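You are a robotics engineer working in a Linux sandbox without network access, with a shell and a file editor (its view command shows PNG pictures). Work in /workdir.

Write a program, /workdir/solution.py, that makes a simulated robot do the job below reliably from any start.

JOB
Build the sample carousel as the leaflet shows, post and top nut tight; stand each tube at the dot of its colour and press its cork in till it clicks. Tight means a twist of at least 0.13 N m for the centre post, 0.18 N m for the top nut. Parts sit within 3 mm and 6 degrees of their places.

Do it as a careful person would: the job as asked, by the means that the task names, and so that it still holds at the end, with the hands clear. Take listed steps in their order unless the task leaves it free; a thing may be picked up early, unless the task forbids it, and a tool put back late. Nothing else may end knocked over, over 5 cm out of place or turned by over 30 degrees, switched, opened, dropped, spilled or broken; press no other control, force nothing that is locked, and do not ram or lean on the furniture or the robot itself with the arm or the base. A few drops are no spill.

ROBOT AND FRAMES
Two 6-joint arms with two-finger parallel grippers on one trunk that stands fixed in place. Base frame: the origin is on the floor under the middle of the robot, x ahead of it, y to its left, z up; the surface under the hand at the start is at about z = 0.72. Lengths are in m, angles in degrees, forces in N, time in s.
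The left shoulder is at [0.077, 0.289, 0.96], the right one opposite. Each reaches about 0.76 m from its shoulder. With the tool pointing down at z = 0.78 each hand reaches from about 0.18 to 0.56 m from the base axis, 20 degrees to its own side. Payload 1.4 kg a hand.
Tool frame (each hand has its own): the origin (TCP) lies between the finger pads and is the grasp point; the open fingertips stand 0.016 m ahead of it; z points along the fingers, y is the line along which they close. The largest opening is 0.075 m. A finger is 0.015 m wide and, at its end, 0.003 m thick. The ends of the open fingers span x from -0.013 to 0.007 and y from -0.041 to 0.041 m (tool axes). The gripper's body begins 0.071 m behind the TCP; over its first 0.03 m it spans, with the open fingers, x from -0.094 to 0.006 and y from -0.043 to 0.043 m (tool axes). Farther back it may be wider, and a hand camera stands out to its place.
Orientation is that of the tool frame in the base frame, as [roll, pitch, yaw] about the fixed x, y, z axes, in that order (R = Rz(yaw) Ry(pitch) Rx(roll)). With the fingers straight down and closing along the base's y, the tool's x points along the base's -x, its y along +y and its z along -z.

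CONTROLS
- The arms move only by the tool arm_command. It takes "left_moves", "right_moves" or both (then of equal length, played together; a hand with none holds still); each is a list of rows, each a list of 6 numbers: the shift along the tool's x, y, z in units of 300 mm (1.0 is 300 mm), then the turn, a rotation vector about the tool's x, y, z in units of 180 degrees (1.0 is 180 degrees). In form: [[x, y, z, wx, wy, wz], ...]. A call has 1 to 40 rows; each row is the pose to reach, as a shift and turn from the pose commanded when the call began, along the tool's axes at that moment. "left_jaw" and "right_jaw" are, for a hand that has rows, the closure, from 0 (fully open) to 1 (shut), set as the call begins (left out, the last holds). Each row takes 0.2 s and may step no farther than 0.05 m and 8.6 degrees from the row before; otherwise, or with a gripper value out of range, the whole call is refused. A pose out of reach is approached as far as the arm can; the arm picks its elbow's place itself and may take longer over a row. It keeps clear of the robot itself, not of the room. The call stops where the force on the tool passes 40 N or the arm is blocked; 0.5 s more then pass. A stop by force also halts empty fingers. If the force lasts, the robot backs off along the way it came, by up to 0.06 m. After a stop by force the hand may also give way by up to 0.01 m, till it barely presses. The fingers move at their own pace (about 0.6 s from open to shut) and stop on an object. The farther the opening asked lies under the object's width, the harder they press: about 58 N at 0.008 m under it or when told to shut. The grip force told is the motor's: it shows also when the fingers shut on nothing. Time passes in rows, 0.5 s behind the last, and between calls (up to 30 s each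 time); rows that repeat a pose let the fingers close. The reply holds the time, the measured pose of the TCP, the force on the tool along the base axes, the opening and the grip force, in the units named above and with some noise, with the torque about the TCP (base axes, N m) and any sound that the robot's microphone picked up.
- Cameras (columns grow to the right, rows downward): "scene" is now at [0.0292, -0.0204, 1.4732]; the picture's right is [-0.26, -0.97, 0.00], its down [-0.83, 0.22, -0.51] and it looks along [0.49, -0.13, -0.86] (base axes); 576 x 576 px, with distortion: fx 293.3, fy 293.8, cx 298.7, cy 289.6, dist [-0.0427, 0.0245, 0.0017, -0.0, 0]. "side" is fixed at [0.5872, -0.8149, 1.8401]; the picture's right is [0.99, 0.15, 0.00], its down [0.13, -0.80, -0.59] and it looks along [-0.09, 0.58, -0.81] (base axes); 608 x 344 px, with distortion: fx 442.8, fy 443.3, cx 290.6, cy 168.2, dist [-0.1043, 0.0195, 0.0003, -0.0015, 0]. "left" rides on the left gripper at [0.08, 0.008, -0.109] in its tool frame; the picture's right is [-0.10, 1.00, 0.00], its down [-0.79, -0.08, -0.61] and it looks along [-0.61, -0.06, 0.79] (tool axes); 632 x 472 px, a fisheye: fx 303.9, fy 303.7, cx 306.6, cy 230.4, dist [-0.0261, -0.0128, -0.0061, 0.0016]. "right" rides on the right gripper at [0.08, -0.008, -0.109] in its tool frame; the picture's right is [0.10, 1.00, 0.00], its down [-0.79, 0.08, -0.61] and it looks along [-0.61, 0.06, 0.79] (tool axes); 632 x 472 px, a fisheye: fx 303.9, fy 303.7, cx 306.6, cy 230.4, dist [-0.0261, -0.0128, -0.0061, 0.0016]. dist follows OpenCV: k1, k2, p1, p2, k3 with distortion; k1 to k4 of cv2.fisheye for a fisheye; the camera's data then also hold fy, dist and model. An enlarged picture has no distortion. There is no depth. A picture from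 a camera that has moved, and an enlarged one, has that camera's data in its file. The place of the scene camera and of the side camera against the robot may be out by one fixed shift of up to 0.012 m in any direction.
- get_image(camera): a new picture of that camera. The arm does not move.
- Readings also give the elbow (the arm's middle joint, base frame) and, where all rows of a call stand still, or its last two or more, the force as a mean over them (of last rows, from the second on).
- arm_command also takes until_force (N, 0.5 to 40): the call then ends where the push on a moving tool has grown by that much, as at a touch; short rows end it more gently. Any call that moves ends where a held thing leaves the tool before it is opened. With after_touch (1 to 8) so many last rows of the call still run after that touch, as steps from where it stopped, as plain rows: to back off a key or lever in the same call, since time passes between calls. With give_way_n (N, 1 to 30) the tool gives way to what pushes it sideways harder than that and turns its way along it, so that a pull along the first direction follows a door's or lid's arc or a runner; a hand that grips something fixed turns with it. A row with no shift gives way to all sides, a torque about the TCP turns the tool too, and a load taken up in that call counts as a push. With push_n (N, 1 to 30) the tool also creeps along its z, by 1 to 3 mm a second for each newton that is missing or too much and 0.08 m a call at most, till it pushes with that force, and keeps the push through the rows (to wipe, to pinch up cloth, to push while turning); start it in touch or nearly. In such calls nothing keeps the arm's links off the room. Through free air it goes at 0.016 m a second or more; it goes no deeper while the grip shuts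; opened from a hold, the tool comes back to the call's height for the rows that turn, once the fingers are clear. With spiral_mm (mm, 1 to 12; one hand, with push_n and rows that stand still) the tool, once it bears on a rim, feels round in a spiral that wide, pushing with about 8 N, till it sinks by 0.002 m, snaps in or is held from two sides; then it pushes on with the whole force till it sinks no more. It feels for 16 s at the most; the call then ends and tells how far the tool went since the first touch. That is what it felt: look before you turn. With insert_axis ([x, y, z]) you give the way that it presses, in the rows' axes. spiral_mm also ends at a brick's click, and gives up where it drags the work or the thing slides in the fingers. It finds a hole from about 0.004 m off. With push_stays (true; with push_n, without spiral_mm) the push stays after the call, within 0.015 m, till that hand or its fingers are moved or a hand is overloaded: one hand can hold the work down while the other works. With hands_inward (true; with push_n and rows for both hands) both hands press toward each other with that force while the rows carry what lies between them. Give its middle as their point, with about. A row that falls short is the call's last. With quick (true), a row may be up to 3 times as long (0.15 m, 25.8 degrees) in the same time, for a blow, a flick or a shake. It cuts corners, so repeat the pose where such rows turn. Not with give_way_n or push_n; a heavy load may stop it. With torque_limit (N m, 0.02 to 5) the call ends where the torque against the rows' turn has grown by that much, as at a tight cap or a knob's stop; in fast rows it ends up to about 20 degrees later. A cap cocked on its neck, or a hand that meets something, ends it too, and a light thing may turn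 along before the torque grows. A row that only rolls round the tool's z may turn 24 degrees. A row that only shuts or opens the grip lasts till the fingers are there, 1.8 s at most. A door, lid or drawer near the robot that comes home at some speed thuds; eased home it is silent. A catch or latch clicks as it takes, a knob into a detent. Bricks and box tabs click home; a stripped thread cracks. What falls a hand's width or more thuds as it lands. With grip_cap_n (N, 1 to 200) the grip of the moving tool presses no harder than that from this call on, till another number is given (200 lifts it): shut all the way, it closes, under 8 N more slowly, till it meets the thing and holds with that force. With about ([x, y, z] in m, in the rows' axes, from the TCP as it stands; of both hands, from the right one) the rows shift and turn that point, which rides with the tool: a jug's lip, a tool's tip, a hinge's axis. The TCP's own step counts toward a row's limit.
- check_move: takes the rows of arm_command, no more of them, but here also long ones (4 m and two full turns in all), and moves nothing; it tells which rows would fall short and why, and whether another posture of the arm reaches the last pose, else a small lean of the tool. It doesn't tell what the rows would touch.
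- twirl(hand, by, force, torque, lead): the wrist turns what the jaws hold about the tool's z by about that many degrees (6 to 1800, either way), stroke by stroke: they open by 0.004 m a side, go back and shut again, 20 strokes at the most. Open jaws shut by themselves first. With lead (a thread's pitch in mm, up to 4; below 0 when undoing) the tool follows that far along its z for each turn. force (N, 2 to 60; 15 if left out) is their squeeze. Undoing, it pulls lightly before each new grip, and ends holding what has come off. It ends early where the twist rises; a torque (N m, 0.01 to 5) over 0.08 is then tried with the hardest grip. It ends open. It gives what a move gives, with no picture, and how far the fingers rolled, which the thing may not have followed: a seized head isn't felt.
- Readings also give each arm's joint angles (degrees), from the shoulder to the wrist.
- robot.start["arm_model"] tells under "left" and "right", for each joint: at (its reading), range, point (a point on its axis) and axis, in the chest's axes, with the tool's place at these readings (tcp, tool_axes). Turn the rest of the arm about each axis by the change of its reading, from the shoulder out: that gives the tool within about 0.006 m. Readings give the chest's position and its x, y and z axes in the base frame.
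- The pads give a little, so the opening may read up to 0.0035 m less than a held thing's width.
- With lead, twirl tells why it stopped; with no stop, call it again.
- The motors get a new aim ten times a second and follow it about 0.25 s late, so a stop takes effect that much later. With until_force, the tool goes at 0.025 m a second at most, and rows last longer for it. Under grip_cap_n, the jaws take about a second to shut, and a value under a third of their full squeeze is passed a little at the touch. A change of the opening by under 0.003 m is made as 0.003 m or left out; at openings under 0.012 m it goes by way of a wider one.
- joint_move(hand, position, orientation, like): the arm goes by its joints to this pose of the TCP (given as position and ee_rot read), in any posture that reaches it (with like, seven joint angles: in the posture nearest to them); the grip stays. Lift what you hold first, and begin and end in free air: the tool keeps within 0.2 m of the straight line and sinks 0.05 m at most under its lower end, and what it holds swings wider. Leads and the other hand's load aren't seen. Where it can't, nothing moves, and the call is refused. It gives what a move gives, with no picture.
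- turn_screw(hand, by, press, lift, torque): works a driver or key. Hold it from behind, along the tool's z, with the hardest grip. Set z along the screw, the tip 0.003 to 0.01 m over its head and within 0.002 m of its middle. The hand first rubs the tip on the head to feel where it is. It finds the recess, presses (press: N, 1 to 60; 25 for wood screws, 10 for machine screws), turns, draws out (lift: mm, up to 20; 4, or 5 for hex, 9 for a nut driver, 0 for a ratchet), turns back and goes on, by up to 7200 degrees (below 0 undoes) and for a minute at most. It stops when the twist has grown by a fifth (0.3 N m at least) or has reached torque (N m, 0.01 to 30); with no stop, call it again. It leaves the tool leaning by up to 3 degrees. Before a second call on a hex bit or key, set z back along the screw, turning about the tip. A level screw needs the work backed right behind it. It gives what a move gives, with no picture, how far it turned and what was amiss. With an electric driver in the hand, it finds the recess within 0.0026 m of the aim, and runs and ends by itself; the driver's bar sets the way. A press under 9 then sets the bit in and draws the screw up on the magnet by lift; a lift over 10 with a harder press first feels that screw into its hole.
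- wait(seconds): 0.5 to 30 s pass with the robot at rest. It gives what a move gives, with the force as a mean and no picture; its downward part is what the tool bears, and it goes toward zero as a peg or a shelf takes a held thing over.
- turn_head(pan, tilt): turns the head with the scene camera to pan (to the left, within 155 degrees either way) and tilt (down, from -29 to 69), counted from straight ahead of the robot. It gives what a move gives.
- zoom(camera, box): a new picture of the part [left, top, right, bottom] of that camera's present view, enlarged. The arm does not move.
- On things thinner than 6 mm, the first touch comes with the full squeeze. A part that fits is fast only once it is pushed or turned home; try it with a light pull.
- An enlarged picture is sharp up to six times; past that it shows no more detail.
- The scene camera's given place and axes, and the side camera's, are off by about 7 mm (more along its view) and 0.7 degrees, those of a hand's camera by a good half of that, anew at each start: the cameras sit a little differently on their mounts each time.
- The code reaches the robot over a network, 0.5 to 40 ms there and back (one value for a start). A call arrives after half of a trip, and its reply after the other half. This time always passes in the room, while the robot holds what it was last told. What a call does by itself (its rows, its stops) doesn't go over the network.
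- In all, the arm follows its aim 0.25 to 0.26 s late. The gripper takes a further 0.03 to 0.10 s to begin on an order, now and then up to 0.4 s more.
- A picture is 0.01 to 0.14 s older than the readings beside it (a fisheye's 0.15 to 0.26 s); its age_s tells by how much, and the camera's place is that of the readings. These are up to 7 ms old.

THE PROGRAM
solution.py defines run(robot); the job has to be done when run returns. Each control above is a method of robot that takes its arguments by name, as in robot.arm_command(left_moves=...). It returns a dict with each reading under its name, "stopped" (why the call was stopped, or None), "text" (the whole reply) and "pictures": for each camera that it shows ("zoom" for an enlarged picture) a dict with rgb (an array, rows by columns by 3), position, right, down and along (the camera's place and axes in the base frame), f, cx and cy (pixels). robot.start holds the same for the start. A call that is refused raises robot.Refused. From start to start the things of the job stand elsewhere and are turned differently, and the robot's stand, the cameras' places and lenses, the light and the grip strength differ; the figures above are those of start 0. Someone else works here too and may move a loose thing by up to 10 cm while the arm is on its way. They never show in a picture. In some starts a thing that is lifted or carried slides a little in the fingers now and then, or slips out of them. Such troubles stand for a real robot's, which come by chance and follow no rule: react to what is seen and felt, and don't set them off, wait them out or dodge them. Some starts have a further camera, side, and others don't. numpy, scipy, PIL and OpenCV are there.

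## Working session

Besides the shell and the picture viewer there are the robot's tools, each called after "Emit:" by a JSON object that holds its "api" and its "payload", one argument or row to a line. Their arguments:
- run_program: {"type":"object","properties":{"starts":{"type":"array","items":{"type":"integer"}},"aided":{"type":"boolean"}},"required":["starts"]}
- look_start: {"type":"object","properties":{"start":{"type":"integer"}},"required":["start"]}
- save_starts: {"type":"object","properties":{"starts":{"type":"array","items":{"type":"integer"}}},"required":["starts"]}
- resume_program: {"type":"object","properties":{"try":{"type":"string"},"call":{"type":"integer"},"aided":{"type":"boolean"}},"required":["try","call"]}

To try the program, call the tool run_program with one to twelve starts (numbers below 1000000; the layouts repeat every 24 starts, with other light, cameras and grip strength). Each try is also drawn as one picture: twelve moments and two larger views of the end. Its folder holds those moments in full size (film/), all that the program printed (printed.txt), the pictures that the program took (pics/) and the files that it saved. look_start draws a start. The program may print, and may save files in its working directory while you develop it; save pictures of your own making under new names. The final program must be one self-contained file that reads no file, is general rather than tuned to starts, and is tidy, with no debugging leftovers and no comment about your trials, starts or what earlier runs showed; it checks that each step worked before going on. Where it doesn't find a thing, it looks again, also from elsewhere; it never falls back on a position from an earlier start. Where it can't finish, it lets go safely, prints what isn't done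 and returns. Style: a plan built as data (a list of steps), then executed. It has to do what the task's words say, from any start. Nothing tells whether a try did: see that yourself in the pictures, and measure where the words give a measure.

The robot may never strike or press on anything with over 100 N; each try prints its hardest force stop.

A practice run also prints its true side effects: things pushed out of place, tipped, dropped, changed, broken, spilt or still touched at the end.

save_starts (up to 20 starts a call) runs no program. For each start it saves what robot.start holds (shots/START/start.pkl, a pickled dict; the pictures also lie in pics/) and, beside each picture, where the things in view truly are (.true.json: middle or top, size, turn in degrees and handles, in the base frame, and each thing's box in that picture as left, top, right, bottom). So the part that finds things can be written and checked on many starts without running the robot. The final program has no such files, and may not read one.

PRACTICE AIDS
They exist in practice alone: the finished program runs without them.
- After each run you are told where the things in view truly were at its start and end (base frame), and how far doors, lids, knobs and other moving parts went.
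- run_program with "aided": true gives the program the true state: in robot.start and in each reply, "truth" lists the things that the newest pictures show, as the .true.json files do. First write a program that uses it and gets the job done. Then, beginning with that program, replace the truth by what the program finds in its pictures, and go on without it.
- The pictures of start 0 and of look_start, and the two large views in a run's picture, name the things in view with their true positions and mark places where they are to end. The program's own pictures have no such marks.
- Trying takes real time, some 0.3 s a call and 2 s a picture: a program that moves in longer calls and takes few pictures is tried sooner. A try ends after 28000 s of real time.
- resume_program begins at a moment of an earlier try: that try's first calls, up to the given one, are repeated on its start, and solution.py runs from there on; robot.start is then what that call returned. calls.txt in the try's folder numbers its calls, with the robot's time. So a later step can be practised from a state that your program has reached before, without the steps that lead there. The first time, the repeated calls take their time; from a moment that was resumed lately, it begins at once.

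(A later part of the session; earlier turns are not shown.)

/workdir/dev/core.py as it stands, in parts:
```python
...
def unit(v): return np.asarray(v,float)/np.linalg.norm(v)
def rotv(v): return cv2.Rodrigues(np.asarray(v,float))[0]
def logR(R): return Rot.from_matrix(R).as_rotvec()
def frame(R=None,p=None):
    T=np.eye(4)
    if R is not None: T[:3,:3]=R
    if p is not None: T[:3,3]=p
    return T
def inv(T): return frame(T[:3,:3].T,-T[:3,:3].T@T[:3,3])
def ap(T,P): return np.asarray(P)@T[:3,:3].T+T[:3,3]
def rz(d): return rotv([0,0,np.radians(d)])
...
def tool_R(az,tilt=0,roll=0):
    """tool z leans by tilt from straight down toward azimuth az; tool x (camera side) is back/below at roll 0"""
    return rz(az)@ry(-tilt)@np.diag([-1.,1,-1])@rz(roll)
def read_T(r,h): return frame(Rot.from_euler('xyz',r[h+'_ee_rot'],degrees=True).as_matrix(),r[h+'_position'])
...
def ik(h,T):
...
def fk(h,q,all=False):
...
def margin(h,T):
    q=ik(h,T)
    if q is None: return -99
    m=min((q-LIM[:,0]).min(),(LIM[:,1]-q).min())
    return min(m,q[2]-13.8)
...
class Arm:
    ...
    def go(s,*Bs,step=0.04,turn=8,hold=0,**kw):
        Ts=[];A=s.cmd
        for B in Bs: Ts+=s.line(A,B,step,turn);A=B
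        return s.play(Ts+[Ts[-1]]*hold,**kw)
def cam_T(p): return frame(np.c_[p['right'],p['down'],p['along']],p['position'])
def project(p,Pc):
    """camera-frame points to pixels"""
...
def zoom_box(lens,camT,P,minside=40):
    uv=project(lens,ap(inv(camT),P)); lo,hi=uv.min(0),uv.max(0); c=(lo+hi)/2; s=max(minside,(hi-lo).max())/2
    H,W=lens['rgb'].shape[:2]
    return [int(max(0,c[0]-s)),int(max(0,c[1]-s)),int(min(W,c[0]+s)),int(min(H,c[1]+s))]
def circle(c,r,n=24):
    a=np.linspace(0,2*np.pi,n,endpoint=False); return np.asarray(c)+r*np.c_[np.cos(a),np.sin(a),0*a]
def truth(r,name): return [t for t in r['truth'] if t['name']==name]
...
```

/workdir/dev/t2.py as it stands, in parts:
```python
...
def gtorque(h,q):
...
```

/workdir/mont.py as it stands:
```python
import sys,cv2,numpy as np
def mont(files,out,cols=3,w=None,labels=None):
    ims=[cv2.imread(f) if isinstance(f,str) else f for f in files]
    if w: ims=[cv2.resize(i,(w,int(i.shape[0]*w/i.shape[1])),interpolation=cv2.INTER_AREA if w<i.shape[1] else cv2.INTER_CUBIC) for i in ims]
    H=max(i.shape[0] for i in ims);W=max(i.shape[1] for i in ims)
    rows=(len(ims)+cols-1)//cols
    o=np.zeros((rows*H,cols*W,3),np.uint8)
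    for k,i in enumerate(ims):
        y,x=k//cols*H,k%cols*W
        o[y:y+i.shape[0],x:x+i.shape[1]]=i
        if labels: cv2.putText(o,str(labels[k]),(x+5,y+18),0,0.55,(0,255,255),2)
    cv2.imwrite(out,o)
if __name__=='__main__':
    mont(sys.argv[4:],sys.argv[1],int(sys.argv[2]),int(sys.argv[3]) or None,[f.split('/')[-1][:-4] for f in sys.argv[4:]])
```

```bash
cd /workdir/dev; cat > t3.py <<'E'
from core import *
from t2 import gtorque
from scipy.optimize import least_squares
D=pickle.load(open('t1.pkl','rb'))
def adj(T):
    R,p=T[:3,:3],T[:3,3]; K=np.array([[0,-p[2],p[1]],[p[2],0,-p[0]],[-p[1],p[0],0]])
    return np.block([[R,K@R],[np.zeros((3,3)),R]])
data=[]
for s,d in D.items():
    b=d['base']; B=frame(rz(b['yaw']-90),[*b['centre'][:2],.74])
    for h in ('right','left'):
        R=[r for r in d['res'] if r['h']==h]
        X0=np.mean([inv(read_T(r['r'],h))@r['camT'] for r in R],0); X0[:3,:3]=Rot.from_matrix(X0[:3,:3]).as_matrix()
        qs=[ik(h,r['camT']@inv(X0)) for r in R]
        M=[frame(rotv(r['x'][:3]),r['x'][3:6]*.079/.0785) for r in R]
        data.append((s,h,B,X0,qs,M))
def se(v): return frame(rotv(v[3:]),v[:3])
def lg(T): return np.r_[T[:3,3],logR(T[:3,:3])]
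def fkp(h,q,G):
    Ts=fk(h,q,True); T=np.eye(4); prev=np.eye(4)
    for i,Ti in enumerate(Ts):
        T=T@inv(prev)@Ti@se(G[i]); prev=Ti
    return T
ax=[5,4,4,4,5,3]
for s,h,B,X0,qs,M in data:
    taus=np.array([gtorque(h,q) for q in qs]); dq=np.sign(np.diff([qs[0]]+qs,axis=0)); qm=np.mean(qs,0)
    for mode in ('off','off gain','off gain quad','geo','geo k dir','off gain k dir','geo gain k dir'):
        def res(p):
            o=[]
            for q,t,m,sd in zip(qs,taus,M,dq):
                G=p[:42].reshape(7,6).copy()
                if 'geo' not in mode: G[:6]=0
                u=np.radians(q-qm)
                qq=q+p[48:54]+('gain' in mode)*p[54:60]*u+('quad' in mode)*p[60:66]*u*u+(' k' in mode)*p[66:72]*t+('dir' in mode)*p[72:78]*sd
                Er=inv(fkp(h,qq,G)@X0)@B@se(p[42:48])@inv(m)
                o.append(lg(Er)*[1000,1000,1000,229,229,229])
            return np.r_[np.ravel(o),p[:36]*np.tile([50,50,50,10,10,10],6),p[42:48]*[1000,1000,2000,1000,1000,50],p[48:]*0.1]
        so=least_squares(res,np.zeros(78),x_scale='jac',max_nfev=4); p=so.x
        print(s,h,mode,'rms',(so.fun[:6*len(qs)].reshape(-1,6).std(0)/[1,1,1,4,4,4]).round(2))
        if mode=='off gain k dir': print('   off',p[48:54].round(2),'gain',p[54:60].round(2),'k',p[66:72].round(2),'dir',p[72:78].round(2),'cam',(p[36:42]*[1e3,1e3,1e3,57,57,57]).round(1))
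E
time python3 t3.py
```

```text
7 right off rms [1.92 1.9  1.71 0.59 0.63 1.1 ]
7 right off gain rms [1.81 1.85 1.65 0.59 0.64 1.08]
7 right off gain quad rms [1.72 1.84 1.62 0.57 0.64 1.05]
7 right geo rms [2.01 1.93 1.43 0.51 0.59 1.04]
7 right geo k dir rms [1.89 1.91 1.36 0.49 0.56 1.  ]
7 right off gain k dir rms [1.65 1.83 1.59 0.56 0.6  1.02]
   off [-0.    0.04  0.03  0.06  0.05 -0.11] gain [-0.09 -0.01  0.01 -0.03  0.04 -0.04] k [ 0.    0.    0.    0.07 -0.13  0.  ] dir [-0.02 -0.    0.02 -0.01  0.01 -0.02] cam [-0.2 -0.3  0.1 -0.   0.1 -0.1]
7 right geo gain k dir rms [1.82 1.87 1.31 0.49 0.57 0.99]
7 left off rms [3.04 3.18 3.53 0.65 1.16 1.82]
7 left off gain rms [2.97 3.18 3.51 0.64 1.16 1.8 ]
7 left off gain quad rms [2.99 3.18 3.53 0.64 1.15 1.78]
7 left geo rms [3.1  2.95 2.94 0.63 1.13 1.79]
7 left geo k dir rms [3.02 2.95 2.95 0.62 1.12 1.75]
7 left off gain k dir rms [2.87 3.19 3.53 0.62 1.14 1.75]
   off [-0.02  0.04  0.02  0.03  0.02 -0.11] gain [-0.08  0.02 -0.01  0.    0.05 -0.03] k [ 0.    0.    0.    0.03 -0.14 -0.  ] dir [-0.01  0.01 -0.   -0.    0.01 -0.02] cam [-0.2  0.4  0.3  0.   0.   0.1]
7 left geo gain k dir rms [2.97 2.95 2.94 0.61 1.13 1.74]
6 right off rms [1.73 1.73 1.88 0.45 0.29 0.43]
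6 right off gain rms [1.7  1.73 1.89 0.45 0.3  0.42]
6 right off gain quad rms [1.68 1.72 1.81 0.45 0.27 0.43]
6 right geo rms [1.44 1.36 1.43 0.36 0.26 0.39]
6 right geo k dir rms [1.38 1.37 1.42 0.36 0.25 0.36]
6 right off gain k dir rms [1.6  1.74 1.88 0.44 0.28 0.38]
   off [-0.08  0.03  0.03  0.04 -0.02  0.12] gain [ 0.    0.01  0.01  0.01 -0.   -0.02] k [-0.    0.    0.01  0.04  0.01 -0.  ] dir [ 0.   -0.    0.01  0.    0.   -0.01] cam [ 0.1 -0.2  0.  -0.   0.   0.1]
6 right geo gain k dir rms [1.36 1.37 1.42 0.36 0.25 0.36]
6 left off rms [0.84 0.95 0.64 0.43 0.31 0.46]
6 left off gain rms [0.81 0.95 0.64 0.43 0.32 0.45]
6 left off gain quad rms [0.85 1.   0.68 0.42 0.3  0.43]
6 left geo rms [0.93 0.94 0.46 0.34 0.28 0.42]
6 left geo k dir rms [0.91 0.94 0.51 0.33 0.27 0.37]
6 left off gain k dir rms [0.78 0.95 0.69 0.42 0.3  0.38]
   off [ 0.01  0.06  0.05  0.03  0.05 -0.11] gain [-0.04  0.02  0.   -0.    0.02 -0.02] k [-0.    0.01  0.01  0.03 -0.12 -0.  ] dir [-0.01  0.01  0.   -0.    0.   -0.02] cam [ 0.2  0.2  0.3 -0.  -0.   0.1]
6 left geo gain k dir rms [0.9  0.94 0.51 0.33 0.28 0.37]
14 right off rms [1.79 1.04 1.2  0.77 0.35 0.35]
14 right off gain rms [1.76 1.02 1.19 0.77 0.35 0.34]
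14 right off gain quad rms [1.73 1.03 1.16 0.76 0.39 0.31]
14 right geo rms [1.7  0.99 1.32 0.77 0.35 0.34]
14 right geo k dir rms [1.66 0.97 1.29 0.77 0.34 0.33]
14 right off gain k dir rms [1.7  1.   1.15 0.77 0.35 0.31]
   off [ 0.01  0.01  0.01  0.02 -0.05 -0.13] gain [-0.02  0.02 -0.01 -0.01  0.02 -0.03] k [0.   0.   0.   0.03 0.01 0.  ] dir [-0.01  0.01 -0.    0.    0.   -0.02] cam [-0.  -0.4 -0.  -0.1  0.  -0.1]
14 right geo gain k dir rms [1.64 0.95 1.28 0.77 0.35 0.32]
14 left off rms [2.66 4.03 3.08 0.99 1.06 1.74]
14 left off gain rms [2.62 4.03 3.06 0.99 1.07 1.73]
14 left off gain quad rms [2.67 4.07 3.05 0.98 1.05 1.7 ]
14 left geo rms [2.54 3.68 2.5  0.95 1.01 1.68]
14 left geo k dir rms [2.55 3.72 2.51 0.94 0.99 1.64]
14 left off gain k dir rms [2.65 4.08 3.06 0.97 1.03 1.67]
   off [ 0.03 -0.05 -0.04 -0.07  0.02  0.05] gain [ 0.08  0.03  0.   -0.01 -0.02  0.03] k [-0.   -0.01 -0.01 -0.07 -0.   -0.  ] dir [ 0.01 -0.   -0.   -0.   -0.01 -0.  ] cam [ 0.2 -0.3 -0.2 -0.1 -0.1 -0. ]
14 left geo gain k dir rms [2.52 3.71 2.49 0.94 1.   1.63]
real	1m42.025s
user	1m53.807s
sys	0m0.211s
```

```bash
cd /workdir/dev; python3 - <<'E'
src=open('t3.py').read().split("ax=[5,4")[0]
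open('t3.py','w').write(src+'''
def solve(h,B,X0,qs,M,mode):
    taus=np.array([gtorque(h,q) for q in qs]); dq=np.sign(np.diff([qs[0]]+qs,axis=0)); qm=np.mean(qs,0)
    sg=1 if h=='left' else -1; AX=[5,4,4,4,5,3]; SG=[-sg,1,1,1,sg,-sg]
    p=np.zeros(78)
    pri=np.r_[np.tile([50,50,50,10,10,10],6)*(1 if 'geo' in mode else 1e6),np.ones(6)*3,[1000,1000,2000,1000,1000,50],np.ones(30)*.1]
    if 'cam' not in mode: pri[36:42]=[1,1,1,1,1,1]
    for it in range(4):
        J=[];r=[]
        for q,t,m,sd in zip(qs,taus,M,dq):
            G=p[:42].reshape(7,6); u=np.radians(q-qm)
            F=[np.ones(6),('gain' in mode)*u,('quad' in mode)*u*u,(' k' in mode)*t,('dir' in mode)*sd]
            qq=q+sum(f*p[48+6*i:54+6*i] for i,f in enumerate(F))
            Ts=fk(h,qq,True); T=np.eye(4); prev=np.eye(4); Fr=[]
            for i,Ti in enumerate(Ts):
                T=T@inv(prev)@Ti@se(G[i]); prev=Ti; Fr.append(T)
            C=T@X0; Bb=B@se(p[42:48]); j=np.zeros((6,78))
            for i in range(7): j[:,6*i:6*i+6]=adj(inv(C)@Fr[i])
            j[:,42:48]=-adj(inv(C)@Bb)
            for k,f in enumerate(F):
                for i in range(6): j[:,48+6*k+i]=j[:,6*i+AX[i]]*SG[i]*np.radians(f[i])
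            w=np.array([1000,1000,1000,229,229,229.])
            J.append(j*w[:,None]); r.append(lg(inv(C)@Bb@inv(m))*w)
        J=np.vstack(J+[np.diag(pri)]); rr=np.r_[np.ravel(r),-pri*p]
        p=p+np.linalg.lstsq(J,rr,rcond=None)[0]
    return p,np.array(r)/[1,1,1,4,4,4]
if __name__=='__main__':
  for s,h,B,X0,qs,M in data:
    for mode in ('off','off gain','off gain quad','geo','geo k dir','off gain k dir','geo gain k dir'):
        p,r=solve(h,B,X0,qs,M,mode)
        print(s,h,mode,'rms',r.std(0).round(2))
        if mode=='off gain k dir': print('   off',p[48:54].round(2),'gain',p[54:60].round(2),'k',p[66:72].round(2),'dir',p[72:78].round(2),'cam',(p[36:42]*[1e3,1e3,1e3,57,57,57]).round(1))
''')
E
time python3 t3.py
```

```text
7 right off rms [0.61 0.86 0.46 0.15 0.11 0.11]
7 right off gain rms [0.59 0.78 0.52 0.16 0.13 0.12]
7 right off gain quad rms [0.57 0.77 0.53 0.16 0.13 0.12]
7 right geo rms [0.44 0.59 0.46 0.13 0.09 0.1 ]
7 right geo k dir rms [0.34 0.49 0.28 0.11 0.07 0.08]
7 right off gain k dir rms [0.5  0.78 0.45 0.14 0.11 0.1 ]
   off [-0.17  0.63 -0.76  1.38  0.64 -0.05] gain [0.23 0.59 0.35 0.33 0.29 0.02] k [ 0.   -0.05  0.16  0.31  0.11 -0.  ] dir [-0.13  0.    0.07  0.08 -0.02 -0.08] cam [-4.7 -3.   1.3 -0.   0.2 -1.5]
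7 right geo gain k dir rms [0.27 0.45 0.28 0.1  0.06 0.08]
7 left off rms [1.06 1.41 0.77 0.2  0.13 0.12]
7 left off gain rms [1.05 1.4  0.79 0.21 0.13 0.13]
7 left off gain quad rms [1.01 1.39 0.76 0.21 0.13 0.13]
7 left geo rms [0.94 1.16 0.75 0.2  0.12 0.1 ]
7 left geo k dir rms [0.7  1.16 0.72 0.19 0.08 0.08]
7 left off gain k dir rms [0.87 1.32 0.72 0.21 0.11 0.12]
   off [-1.06  2.75 -0.51  2.73  0.27 -0.11] gain [-0.05  1.42  0.43  0.69  0.48  0.  ] k [-0.   -0.2  -0.01  0.51  1.41 -0.  ] dir [-0.13  0.06 -0.04 -0.04 -0.03 -0.01] cam [-9.7  5.  11.2  0.3  0.1  3.7]
7 left geo gain k dir rms [0.63 1.09 0.71 0.18 0.09 0.08]
6 right off rms [0.46 0.43 0.42 0.07 0.09 0.07]
6 right off gain rms [0.44 0.42 0.38 0.07 0.08 0.06]
6 right off gain quad rms [0.43 0.42 0.37 0.07 0.08 0.06]
6 right geo rms [0.33 0.27 0.3  0.06 0.08 0.07]
6 right geo k dir rms [0.24 0.24 0.23 0.05 0.05 0.04]
6 right off gain k dir rms [0.33 0.42 0.32 0.06 0.05 0.04]
   off [-0.91 -0.24 -0.11  0.42 -0.74  0.1 ] gain [0.17 0.02 0.08 0.1  0.56 0.01] k [0.   0.03 0.06 0.35 1.69 0.  ] dir [-0.1  -0.01  0.02  0.02 -0.01 -0.03] cam [ 0.6 -3.6  1.3 -0.1  0.1  3.3]
6 right geo gain k dir rms [0.23 0.24 0.22 0.04 0.05 0.04]
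6 left off rms [0.53 0.62 0.42 0.07 0.12 0.08]
6 left off gain rms [0.52 0.58 0.41 0.06 0.11 0.07]
6 left off gain quad rms [0.5  0.58 0.42 0.07 0.11 0.07]
6 left geo rms [0.39 0.37 0.34 0.06 0.09 0.08]
6 left geo k dir rms [0.29 0.31 0.29 0.04 0.06 0.03]
6 left off gain k dir rms [0.37 0.57 0.35 0.05 0.09 0.07]
   off [ 0.04  0.43 -0.18  0.47  0.74 -0.05] gain [ 0.11  0.32  0.16  0.28 -0.11 -0.02] k [-0.   -0.02  0.01  0.49  0.33 -0.  ] dir [-0.08  0.02  0.01  0.01 -0.04 -0.  ] cam [ 2.3  0.1  4.5  0.3 -0.2  1.6]
6 left geo gain k dir rms [0.27 0.3  0.29 0.04 0.06 0.03]
14 right off rms [0.74 0.83 0.47 0.1  0.16 0.09]
14 right off gain rms [0.71 0.76 0.48 0.09 0.15 0.09]
14 right off gain quad rms [0.72 0.73 0.46 0.09 0.13 0.1 ]
14 right geo rms [0.5  0.34 0.5  0.09 0.1  0.08]
14 right geo k dir rms [0.4  0.29 0.37 0.07 0.08 0.07]
14 right off gain k dir rms [0.59 0.69 0.38 0.08 0.14 0.08]
   off [-0.49 -1.3  -0.09  0.2  -1.5  -0.07] gain [ 0.25 -0.69  0.12  0.07  0.61 -0.05] k [ 0.    0.16  0.04  0.27  1.81 -0.  ] dir [-0.11 -0.02 -0.03 -0.01 -0.02 -0.05] cam [-2.7 -4.3 -1.3 -0.  -0.3 -2.3]
14 right geo gain k dir rms [0.4  0.29 0.36 0.07 0.08 0.07]
14 left off rms [0.64 1.18 0.36 0.09 0.11 0.09]
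14 left off gain rms [0.72 0.75 0.49 0.11 0.12 0.11]
14 left off gain quad rms [0.72 0.73 0.46 0.11 0.12 0.11]
14 left geo rms [0.85 0.47 0.48 0.08 0.09 0.08]
14 left geo k dir rms [0.79 0.45 0.46 0.05 0.07 0.08]
14 left off gain k dir rms [0.64 0.62 0.43 0.11 0.11 0.12]
   off [ 1.27 -2.47  4.07 -3.99  1.63  0.02] gain [ 0.48 -1.09 -0.68 -0.28  0.34 -0.04] k [ 0.    0.15 -0.5   0.86  0.46 -0.  ] dir [-0.08  0.05  0.04  0.08 -0.04 -0.02] cam [ 1.6 -1.2 -4.  -0.  -0.5 -0.7]
14 left geo gain k dir rms [0.62 0.31 0.37 0.06 0.12 0.08]
real	0m3.897s
user	0m7.153s
sys	0m0.108s
```

```bash
cd /workdir/dev; cat > t4.py <<'E'
from t3 import *
for s,h,B,X0,qs,M in data:
    for mode in ('off','geo k dir'):
        p,r=solve(h,B,X0,qs,M,mode)
        rb=np.array([ (adj(inv(m))@(x*[1e-3,1e-3,1e-3,1/57.3,1/57.3,1/57.3]))*[1e3,1e3,1e3,57.3,57.3,57.3] for x,m in zip(r,M)])
        rc=np.array([np.r_[m[:3,:3]@x[:3],m[:3,:3]@x[3:]] for x,m in zip(rb,M)])
        print(s,h,mode,'at base',rb.std(0).round(2),'cam axes',rc.std(0).round(2),'base',(p[42:48]*[1e3,1e3,1e3,57,57,57]).round(1))
        if s==7 and h=='left' and mode=='off':
            for q,x,m in zip(qs,rc,M): print(q.round(0),x.round(2),(m[:3,3]*1000).round(0))
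E
python3 t4.py
```

```text
7 right off at base [0.65 1.17 1.01 0.16 0.08 0.13] cam axes [0.82 1.33 0.66 0.15 0.11 0.11] base [ 4.4  3.   0.1 -0.1 -0.1 -0.4]
7 right geo k dir at base [0.51 0.87 0.52 0.12 0.04 0.09] cam axes [0.56 0.87 0.49 0.11 0.07 0.08] base [ 1.   0.6  0.  -0.  -0.  -0.4]
7 left off at base [1.48 1.32 1.75 0.17 0.14 0.15] cam axes [1.26 2.01 1.17 0.2  0.13 0.12] base [ 4.7 -4.6 -0.1  0.2 -0.1  0.9]
[40. 43. 53. 58. 88.  4.] [ 1.09  3.23 -1.36  0.11  0.33 -0.22] [ -38. -189.  222.]
[ 49.  52.  51.  68.  89. -42.] [ 2.06 -0.04 -0.5  -0.02  0.15 -0.25] [ 12. -85. 231.]
[ 41.  54.  35.  82.  86. -29.] [-1.69 -1.77  0.11  0.28 -0.08 -0.2 ] [-20. -98. 296.]
[ 53.  17. 108.  18.  94.  -6.] [ 4.18  8.46  5.27 -0.99  0.2   0.16] [  22. -151.  220.]
[ 48.   1. 136.  -2.  97.  47.] [ 0.13 -1.39 -0.98  0.14 -0.21  0.14] [   7. -107.  280.]
[ 34.  -8. 121.  24.  68.  -3.] [-1.16 -1.31 -0.72  0.05 -0.12  0.04] [  55. -204.  299.]
[ 63.   9. 102.  43. 110.  11.] [ 0.51 -1.4  -0.02  0.08  0.06 -0.03] [   9. -141.  344.]
[ 69.  19. 111.  27. 128.  24.] [ 0.43 -1.72  0.85  0.04  0.    0.04] [-25. -95. 295.]
[50. 31. 64. 75. 99. 63.] [-1.2   0.7  -0.45 -0.11  0.1   0.04] [ -42. -113.  347.]
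[ 54.  36.  71.  52.  83. -40.] [ 1.17 -1.21 -1.58  0.19  0.1  -0.17] [  29. -168.  201.]
[ 55.   5. 111.  41. 108.  43.] [ 0.38 -0.43  0.26  0.01  0.07 -0.06] [-58. -98. 343.]
[ 61.  17.  83.  60. 116.  58.] [ 0.19 -0.84 -0.31  0.03  0.14  0.01] [ -35. -186.  330.]
[43. 30. 85. 36. 85.  6.] [ 0.36  0.39 -0.98  0.08 -0.    0.1 ] [   7. -137.  222.]
[ 41.  -5. 111.  30.  76. -51.] [-2.01  0.59  0.27 -0.06 -0.15 -0.  ] [ -66. -237.  289.]
[ 70.  34.  72.  55. 130.  45.] [ 0.14 -1.74  0.55  0.06  0.08  0.12] [  -1. -187.  268.]
[ 55.  44.  44.  78. 101.  61.] [-0.37 -0.39 -0.04 -0.03  0.13  0.15] [  40. -134.  330.]
[ 30.  28.  89.  34.  64. -23.] [ 0.09  0.94 -0.62  0.05  0.03 -0.02] [ -24. -145.  237.]
[ 48.  11. 117.  10.  88.   7.] [ 1.17 -0.82 -0.85  0.09 -0.07  0.06] [  32. -131.  239.]
[50. 45. 51. 69. 97.  5.] [ 0.89  0.42  0.47  0.08  0.15 -0.17] [  -6. -126.  272.]
[ 69.  28.  68.  60. 128.  42.] [-1.13 -2.14 -0.83  0.05 -0.12  0.18] [  -5. -248.  275.]
[ 64.  34.  92.  25. 126.  12.] [-1.61 -0.4   0.7  -0.09 -0.29  0.15] [ -17. -124.  206.]
[ 42.  51.  47.  68.  78. -68.] [ 0.81  1.09  0.04  0.02 -0.02 -0.07] [ -45. -118.  244.]
[ 39.  22.  74.  64.  77. -34.] [-0.18  1.32  0.6   0.    0.01  0.06] [  20. -172.  334.]
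[ 60.  24. 106.  16. 119.  -1.] [ 0.48 -1.26  0.62  0.   -0.1  -0.06] [-37. -99. 232.]
[40. 22. 94. 27. 84. 13.] [-0.35 -0.34 -1.11  0.13 -0.06  0.13] [  -1. -169.  215.]
[ 68.  -2. 128.  22. 112.  -3.] [-0.13 -2.28  0.11  0.04 -0.06 -0.1 ] [  47. -121.  340.]
[ 52.  -3. 111.  29.  91. -26.] [-1.92 -0.11  0.05 -0.05 -0.23  0.05] [ -16. -227.  284.]
[ 34.  19.  74.  57.  69. -48.] [-0.64  1.24  0.13  0.02 -0.02 -0.05] [ -53. -232.  306.]
[ 20.   3. 117.  36.  69.  -1.] [-1.14  1.78  0.42 -0.18 -0.07  0.05] [ -61. -101.  369.]
[ 53.   3. 108.  39.  92. -24.] [ 0.1  -0.52 -0.19 -0.04  0.04 -0.11] [  36. -157.  328.]
7 left geo k dir at base [1.17 1.39 1.5  0.16 0.13 0.08] cam axes [0.98 1.83 1.12 0.19 0.08 0.08] base [ 1.2 -1.   0.   0.   0.   1. ]
6 right off at base [0.57 0.71 0.64 0.05 0.08 0.09] cam axes [0.68 0.75 0.45 0.07 0.09 0.07] base [ 0.7  0.4  0.1 -0.1 -0.  -0.7]
6 right geo k dir at base [0.33 0.4  0.28 0.05 0.02 0.06] cam axes [0.34 0.4  0.28 0.05 0.05 0.04] base [ 0.2  0.   0.  -0.  -0.  -0.6]
6 left off at base [0.8  0.58 0.63 0.06 0.06 0.14] cam axes [0.78 0.72 0.5  0.07 0.12 0.08] base [ 1.3 -1.2  0.1  0.1 -0.1 -0. ]
6 left geo k dir at base [0.42 0.41 0.34 0.04 0.03 0.06] cam axes [0.49 0.4  0.25 0.04 0.06 0.03] base [ 0.4 -0.3  0.   0.  -0.   0.1]
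14 right off at base [0.81 0.95 0.95 0.09 0.08 0.17] cam axes [0.94 1.11 0.6  0.1  0.16 0.09] base [-0.8 -0.6  0.  -0.1 -0.1 -0.1]
14 right geo k dir at base [0.43 0.63 0.42 0.07 0.04 0.09] cam axes [0.54 0.51 0.46 0.07 0.08 0.07] base [ 0.  -0.   0.  -0.  -0.  -0.1]
14 left off at base [0.64 0.74 1.38 0.09 0.09 0.1 ] cam axes [0.74 1.46 0.44 0.09 0.11 0.09] base [-7.3  5.1  0.1  0.  -0.2 -0.7]
14 left geo k dir at base [0.45 0.57 0.45 0.08 0.05 0.07] cam axes [0.58 0.47 0.44 0.05 0.07 0.08] base [-2.1  1.4  0.  -0.  -0.  -0.8]
```

```bash
cd /workdir
cat > solution.py <<'E'
import sys; sys.path.insert(0,'/workdir/dev')
from core import *
def run(robot):
    r=robot.start; log=[]
    arms={h:Arm(robot,h) for h in ('left','right')}
    X={h:inv(read_T(r,h))@cam_T(r['pictures'][h]) for h in arms}
    def snap(h,P,tag):
        a=arms[h]; z=robot.zoom(camera=h,box=zoom_box(r['pictures'][h],a.T@X[h],P))
        log.append(dict(tag=tag,h=h,T={k:arms[k].T for k in arms},w=a.r[h+'_width'],pic=z['pictures']['zoom']))
    def full(h,tag):
        log.append(dict(tag=tag,h=h,T={k:arms[k].T for k in arms},w=arms[h].r[h+'_width'],pic=robot.get_image(camera=h)['pictures'][h]))
    R,L=arms['right'],arms['left']
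    L.go(frame(tool_R(0,0),[0.22,0.33,0.98]))
    for jaw in (0,0.6,1):
        R.go(frame(tool_R(0,30),[0.36,-0.2,0.95]),jaw=jaw,hold=5); full('right',f'jaw{jaw}')
        snap('right',ap(R.T,[[0,.045,0.02],[0,-.045,0.02],[0,0,-.06]]),f'jawz{jaw}')
    R.go(R.cmd,jaw=0.6)
    def look(h,c,az,tilt,off,d,tag,s):
        a=arms[h]; Rm=tool_R(az,tilt); ray=Rm@unit([off,0,1]); T=frame(Rm,np.array(c)-ray*d-Rm@X[h][:3,3])
        print(tag,T[:3,3],margin(h,T))
        if margin(h,T)<0: return
        up=lambda T: frame(T[:3,:3],[T[0,3],T[1,3],max(T[2,3],0.9)])
        a.go(up(a.cmd),up(T),T,hold=2); snap(h,np.r_[circle(np.array(c)+Z*s*.8,s),circle(np.array(c)-Z*s*.8,s)],tag)
    for name,s in (('top nut',.026),('centre post',.045),('tube disc',.085),('cork',.026)):
        c=truth(r,name)[-1]['centre']
        az=np.degrees(np.arctan2(c[1]+.3,c[0]-.06))
        look('right',c,az,0,-.25,.22,name+' high',s)
        look('right',c,az,50,.2,.17,name+' low',s)
    # gripper seen by the other hand
    R.go(frame(R.cmd[:3,:3],R.cmd[:3,3]*[1,1,0]+[0,0,.92]))
    for az in (0,-60,60):
        R.go(frame(tool_R(az,0),[0.33,-0.12,0.9]),hold=2)
        L.go(frame(tool_R(-80,70),[0.3,0.12,1.02]),jaw=0,hold=2)
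        snap('left',ap(R.T,[[.13,0,.03],[-.13,0,.03],[.13,0,-.25],[-.13,0,-.25]]),f'grip{az}')
        snap('left',ap(R.T,[[.03,0,.03],[-.08,0,.03],[.03,0,-.09],[-.08,0,-.09]]),f'gripz{az}')
    R.go(frame(tool_R(0,0),[0.22,-0.33,0.98]))
    L.go(frame(tool_R(0,20),[0.3,0.25,1.0]))
    c=truth(r,'rose tube')[-1]['centre']; az=np.degrees(np.arctan2(c[1]-.3,c[0]-.06))
    look('left',c,az,0,-.25,.24,'tube high',.055)
    look('left',c,az,55,.0,.22,'tube low',.055)
    pickle.dump(log,open('log.pkl','wb'))
E
```

```text
(no output)
```

Emit:
{"api": "run_program", "payload": {
  "starts": [15],
  "aided": true
}}

```text
start 15: the program ran to its end; ended at 46 s after 38 calls; force stops 0; side effects: none; picture: runs/007_start15/film.png
truly, at the start (base frame, m): carousel base middle [0.525, -0.05, 0.736], turned -90.0 degrees; tube disc middle [0.516, -0.366, 0.729], turned -75.0 degrees; mint tube middle [0.579, 0.155, 0.771], turned -95.0 degrees; chamomile tube middle [0.41, 0.116, 0.767], turned 153.0 degrees; hibiscus tube middle [0.584, 0.204, 0.771], turned -95.0 degrees; lavender tube middle [0.55, 0.378, 0.767], turned 152.0 degrees; marigold tube middle [0.523, 0.324, 0.767], turned 87.0 degrees; cornflower tube middle [0.575, 0.105, 0.771], turned -95.0 degrees; rose tube middle [0.521, 0.135, 0.771], turned -95.0 degrees; centre post middle [0.566, -0.207, 0.758], turned -77.0 degrees; top nut middle [0.504, -0.215, 0.737], turned -99.0 degrees; cork middle [0.447, 0.237, 0.733], turned -34.0 degrees; cork middle [0.448, 0.175, 0.733], turned -71.0 degrees; cork middle [0.397, 0.042, 0.733], turned -179.0 degrees; cork middle [0.384, -0.05, 0.733], turned -154.0 degrees; cork middle [0.353, -0.129, 0.733], turned -79.0 degrees
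truly, at the end (base frame, m): carousel base middle [0.525, -0.05, 0.736], turned -90.0 degrees; tube disc middle [0.516, -0.366, 0.729], turned -75.0 degrees; mint tube middle [0.579, 0.155, 0.771], turned -95.0 degrees; chamomile tube middle [0.41, 0.116, 0.767], turned 153.0 degrees; hibiscus tube middle [0.584, 0.204, 0.771], turned -95.0 degrees; lavender tube middle [0.55, 0.378, 0.767], turned 152.0 degrees; marigold tube middle [0.523, 0.324, 0.767], turned 87.0 degrees; cornflower tube middle [0.575, 0.105, 0.771], turned -95.0 degrees; rose tube middle [0.521, 0.135, 0.771], turned -95.0 degrees; centre post middle [0.566, -0.207, 0.758], turned -77.0 degrees; top nut middle [0.504, -0.215, 0.737], turned -99.0 degrees; cork middle [0.447, 0.237, 0.733], turned -34.0 degrees; cork middle [0.448, 0.175, 0.733], turned -71.0 degrees; cork middle [0.397, 0.042, 0.733], turned -179.0 degrees; cork middle [0.384, -0.05, 0.733], turned -154.0 degrees; cork middle [0.353, -0.129, 0.733], turned -79.0 degrees
top nut high [ 0.5275 -0.2023  0.8407] -0.08749651434965244
top nut low [ 0.5304 -0.2017  0.8596] 57.0178927440266
centre post high [ 0.5896 -0.1944  0.8617] -99
centre post low [ 0.5925 -0.1939  0.8806] 76.9875216189145
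tube disc high [ 0.5424 -0.3617  0.8327] -99
tube disc low [ 0.5453 -0.3621  0.8516] 58.799800424673975
cork high [ 0.3709 -0.1092  0.8367] 34.17775265597274
cork low [ 0.3735 -0.1077  0.8556] 29.05700550787364
tube high [0.5393 0.121  0.8946] -99
tube low [0.4765 0.1435 0.9002] 46.315994068980274
```

```bash
cd /workdir; python3 -c "
import pickle; from mont import *
L=pickle.load(open('runs/007_start15/log.pkl','rb'))
print([l['tag'] for l in L])
f=lambda ls,o,c,w: mont([l['pic']['rgb'][...,::-1] for l in ls],o,c,w,[l['tag']+' %.4f'%l['w'] for l in ls])
f([l for l in L if l['tag'].startswith('jaw')],'v/a.png',3,560)
f([l for l in L if not l['tag'].startswith('jaw')],'v/b.png',4,480)
"
```

```text
['jaw0', 'jawz0', 'jaw0.6', 'jawz0.6', 'jaw1', 'jawz1', 'top nut low', 'centre post low', 'tube disc low', 'cork high', 'cork low', 'grip0', 'gripz0', 'grip-60', 'gripz-60', 'grip60', 'gripz60', 'tube low']
```

View /workdir/v/a.png

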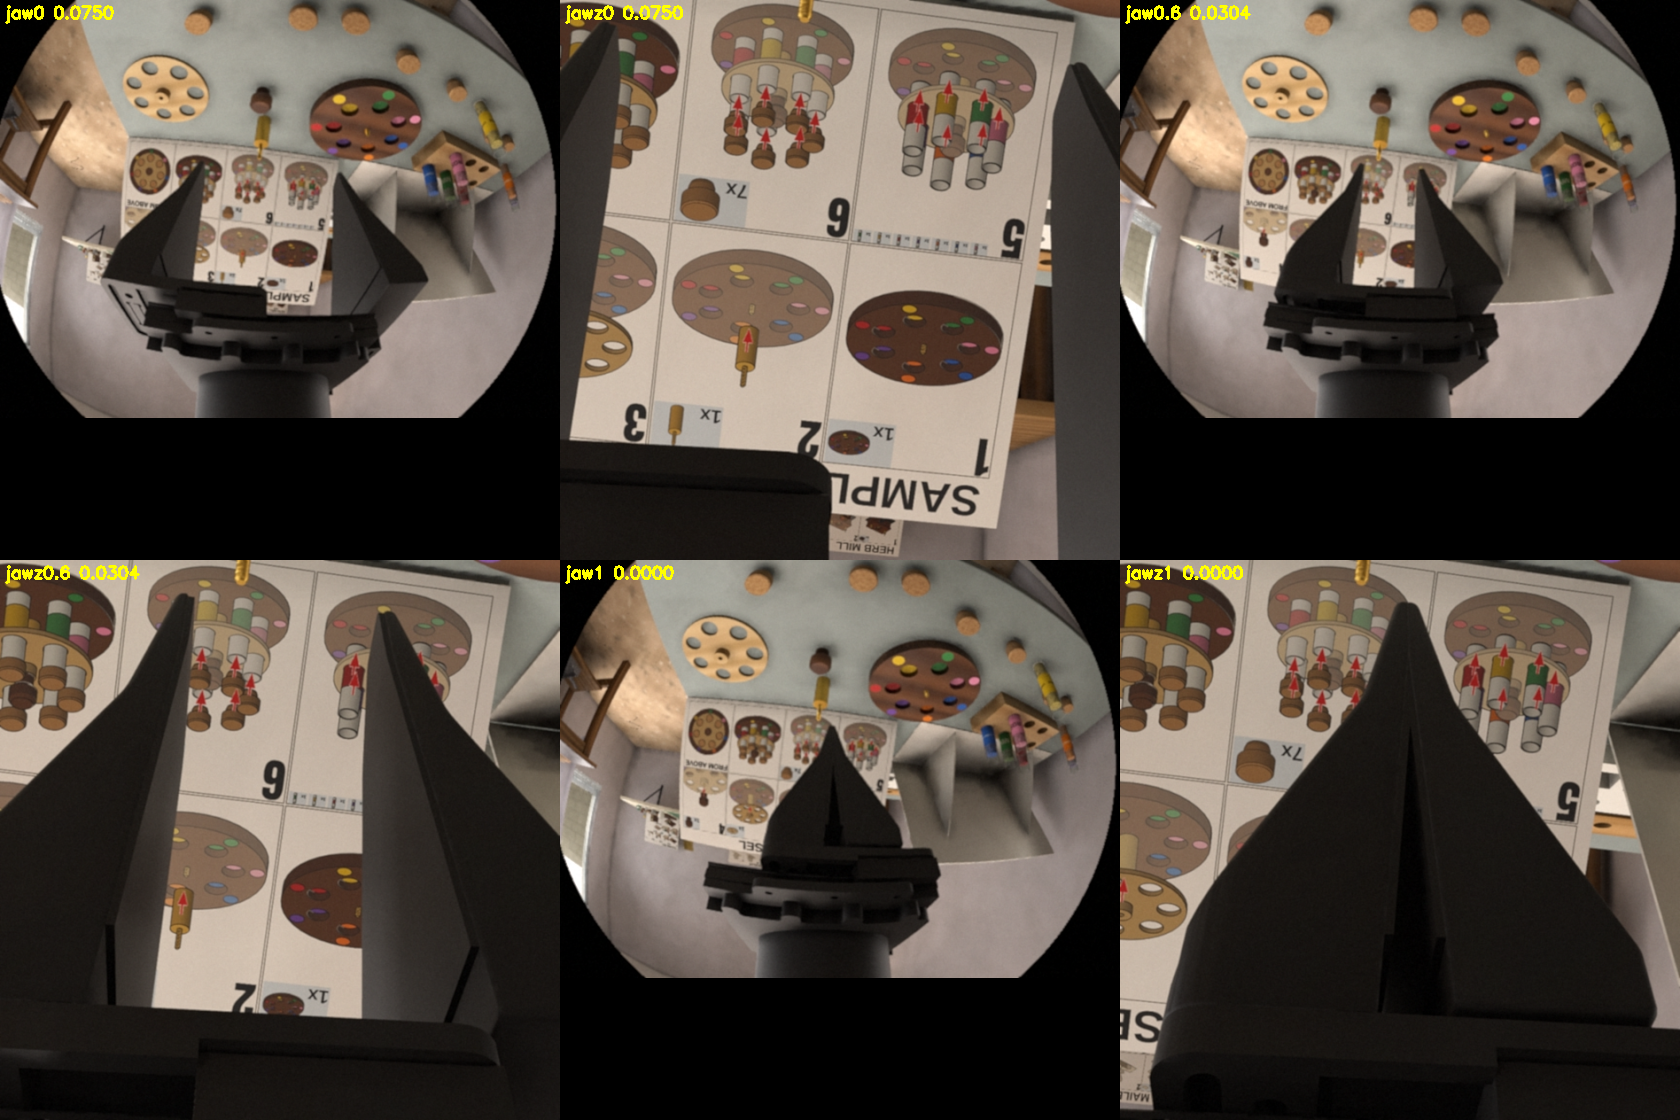

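View /workdir/v/b.png

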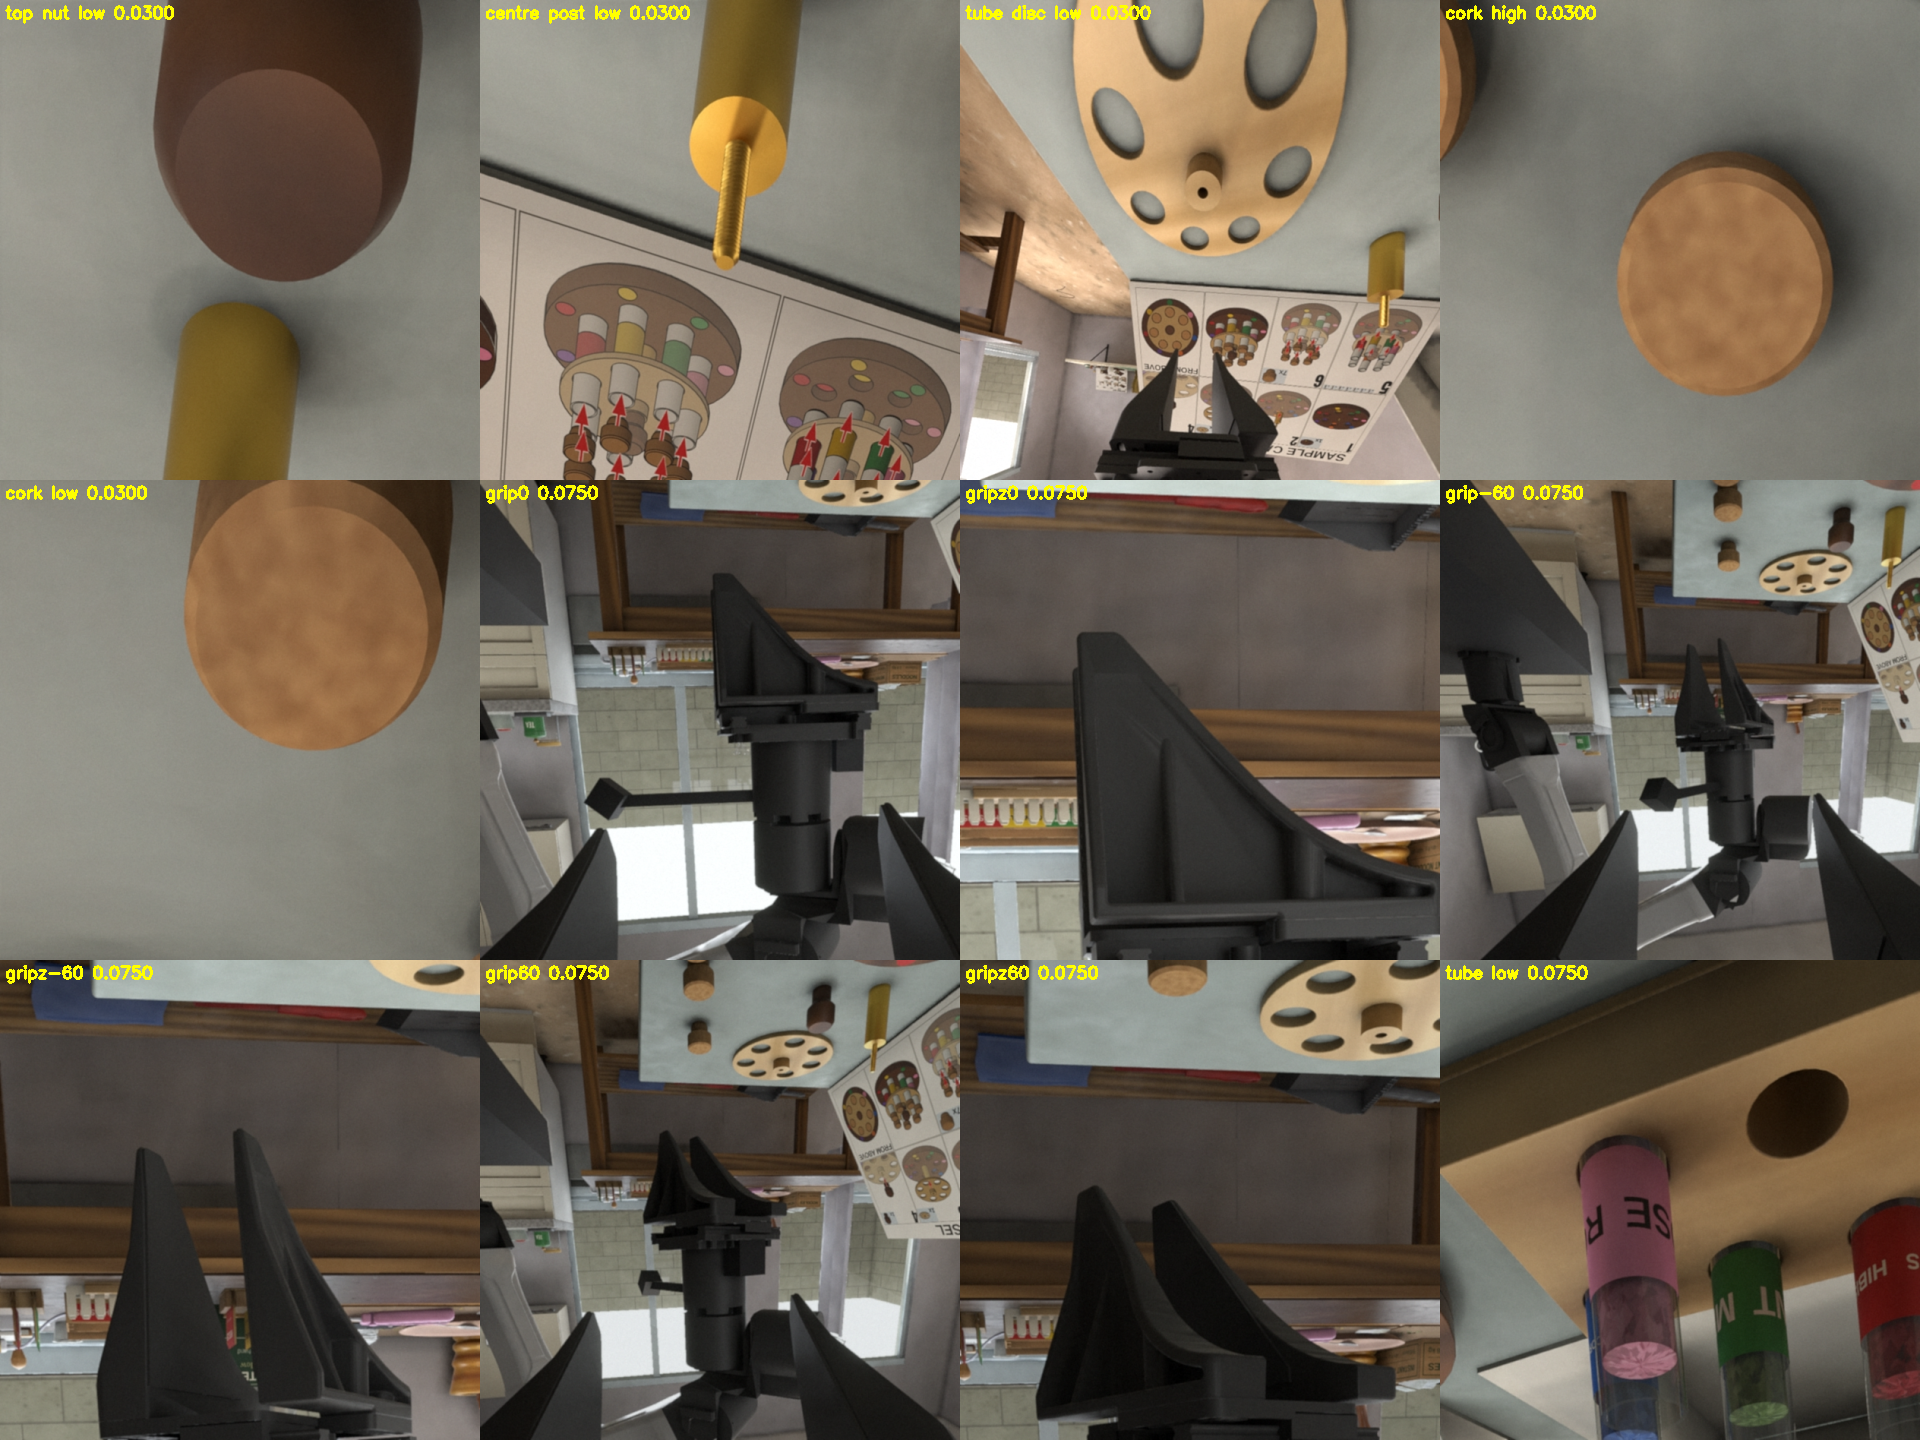

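```bash
cd /workdir
cd dev; cat > t5.py <<'E'
from core import *
import sys; sys.path.insert(0,'..')
from mont import mont
ims=[]
for s,cam,z in ((14,'scene',.72),(7,'scene',.72),(21,'scene',.72),(17,'scene',.72),(3,'side',.72),(15,'side',.72)):
    d=pickle.load(open(f'../shots/{s}/start.pkl','rb')); p=d['pictures'][cam]
    th=json.load(open(f'../shots/{s}/pics/000_scene.true.json'))['things']; b=th[0]
    B=frame(rz(b['yaw']+90),[*b['centre'][:2],0.72])
    im=cv2.resize(p['rgb'][...,::-1],None,fx=1.15,fy=1.15,interpolation=cv2.INTER_CUBIC).copy()
    def draw(P,c):
        uv=(project(p,ap(inv(cam_T(p))@B,np.array(P,float)))+.5)*1.15-.5; cv2.polylines(im,[(uv*8).astype(np.int32)],True,c,1,cv2.LINE_AA,3)
    a=eval(sys.argv[1])
    draw([[a[0],a[2],0],[a[0],a[3],0],[a[1],a[3],a[4]],[a[1],a[2],a[4]]],(0,0,255))
    draw([[a[5],a[7],0],[a[5],a[8],0],[a[6],a[8],a[4]],[a[6],a[7],a[4]]],(255,0,0))
    draw([[a[0],a[7],0],[a[0],a[8],0]],(255,0,0))
    draw(circle([0,0,.02],.09),(0,255,0))
    ims.append(im)
mont(ims,'../v/a.png',3)
E
python3 t5.py "[.115,.235,-.43,.03,.30,.26,.14,.05,.47]"
```

```text
(no output)
```

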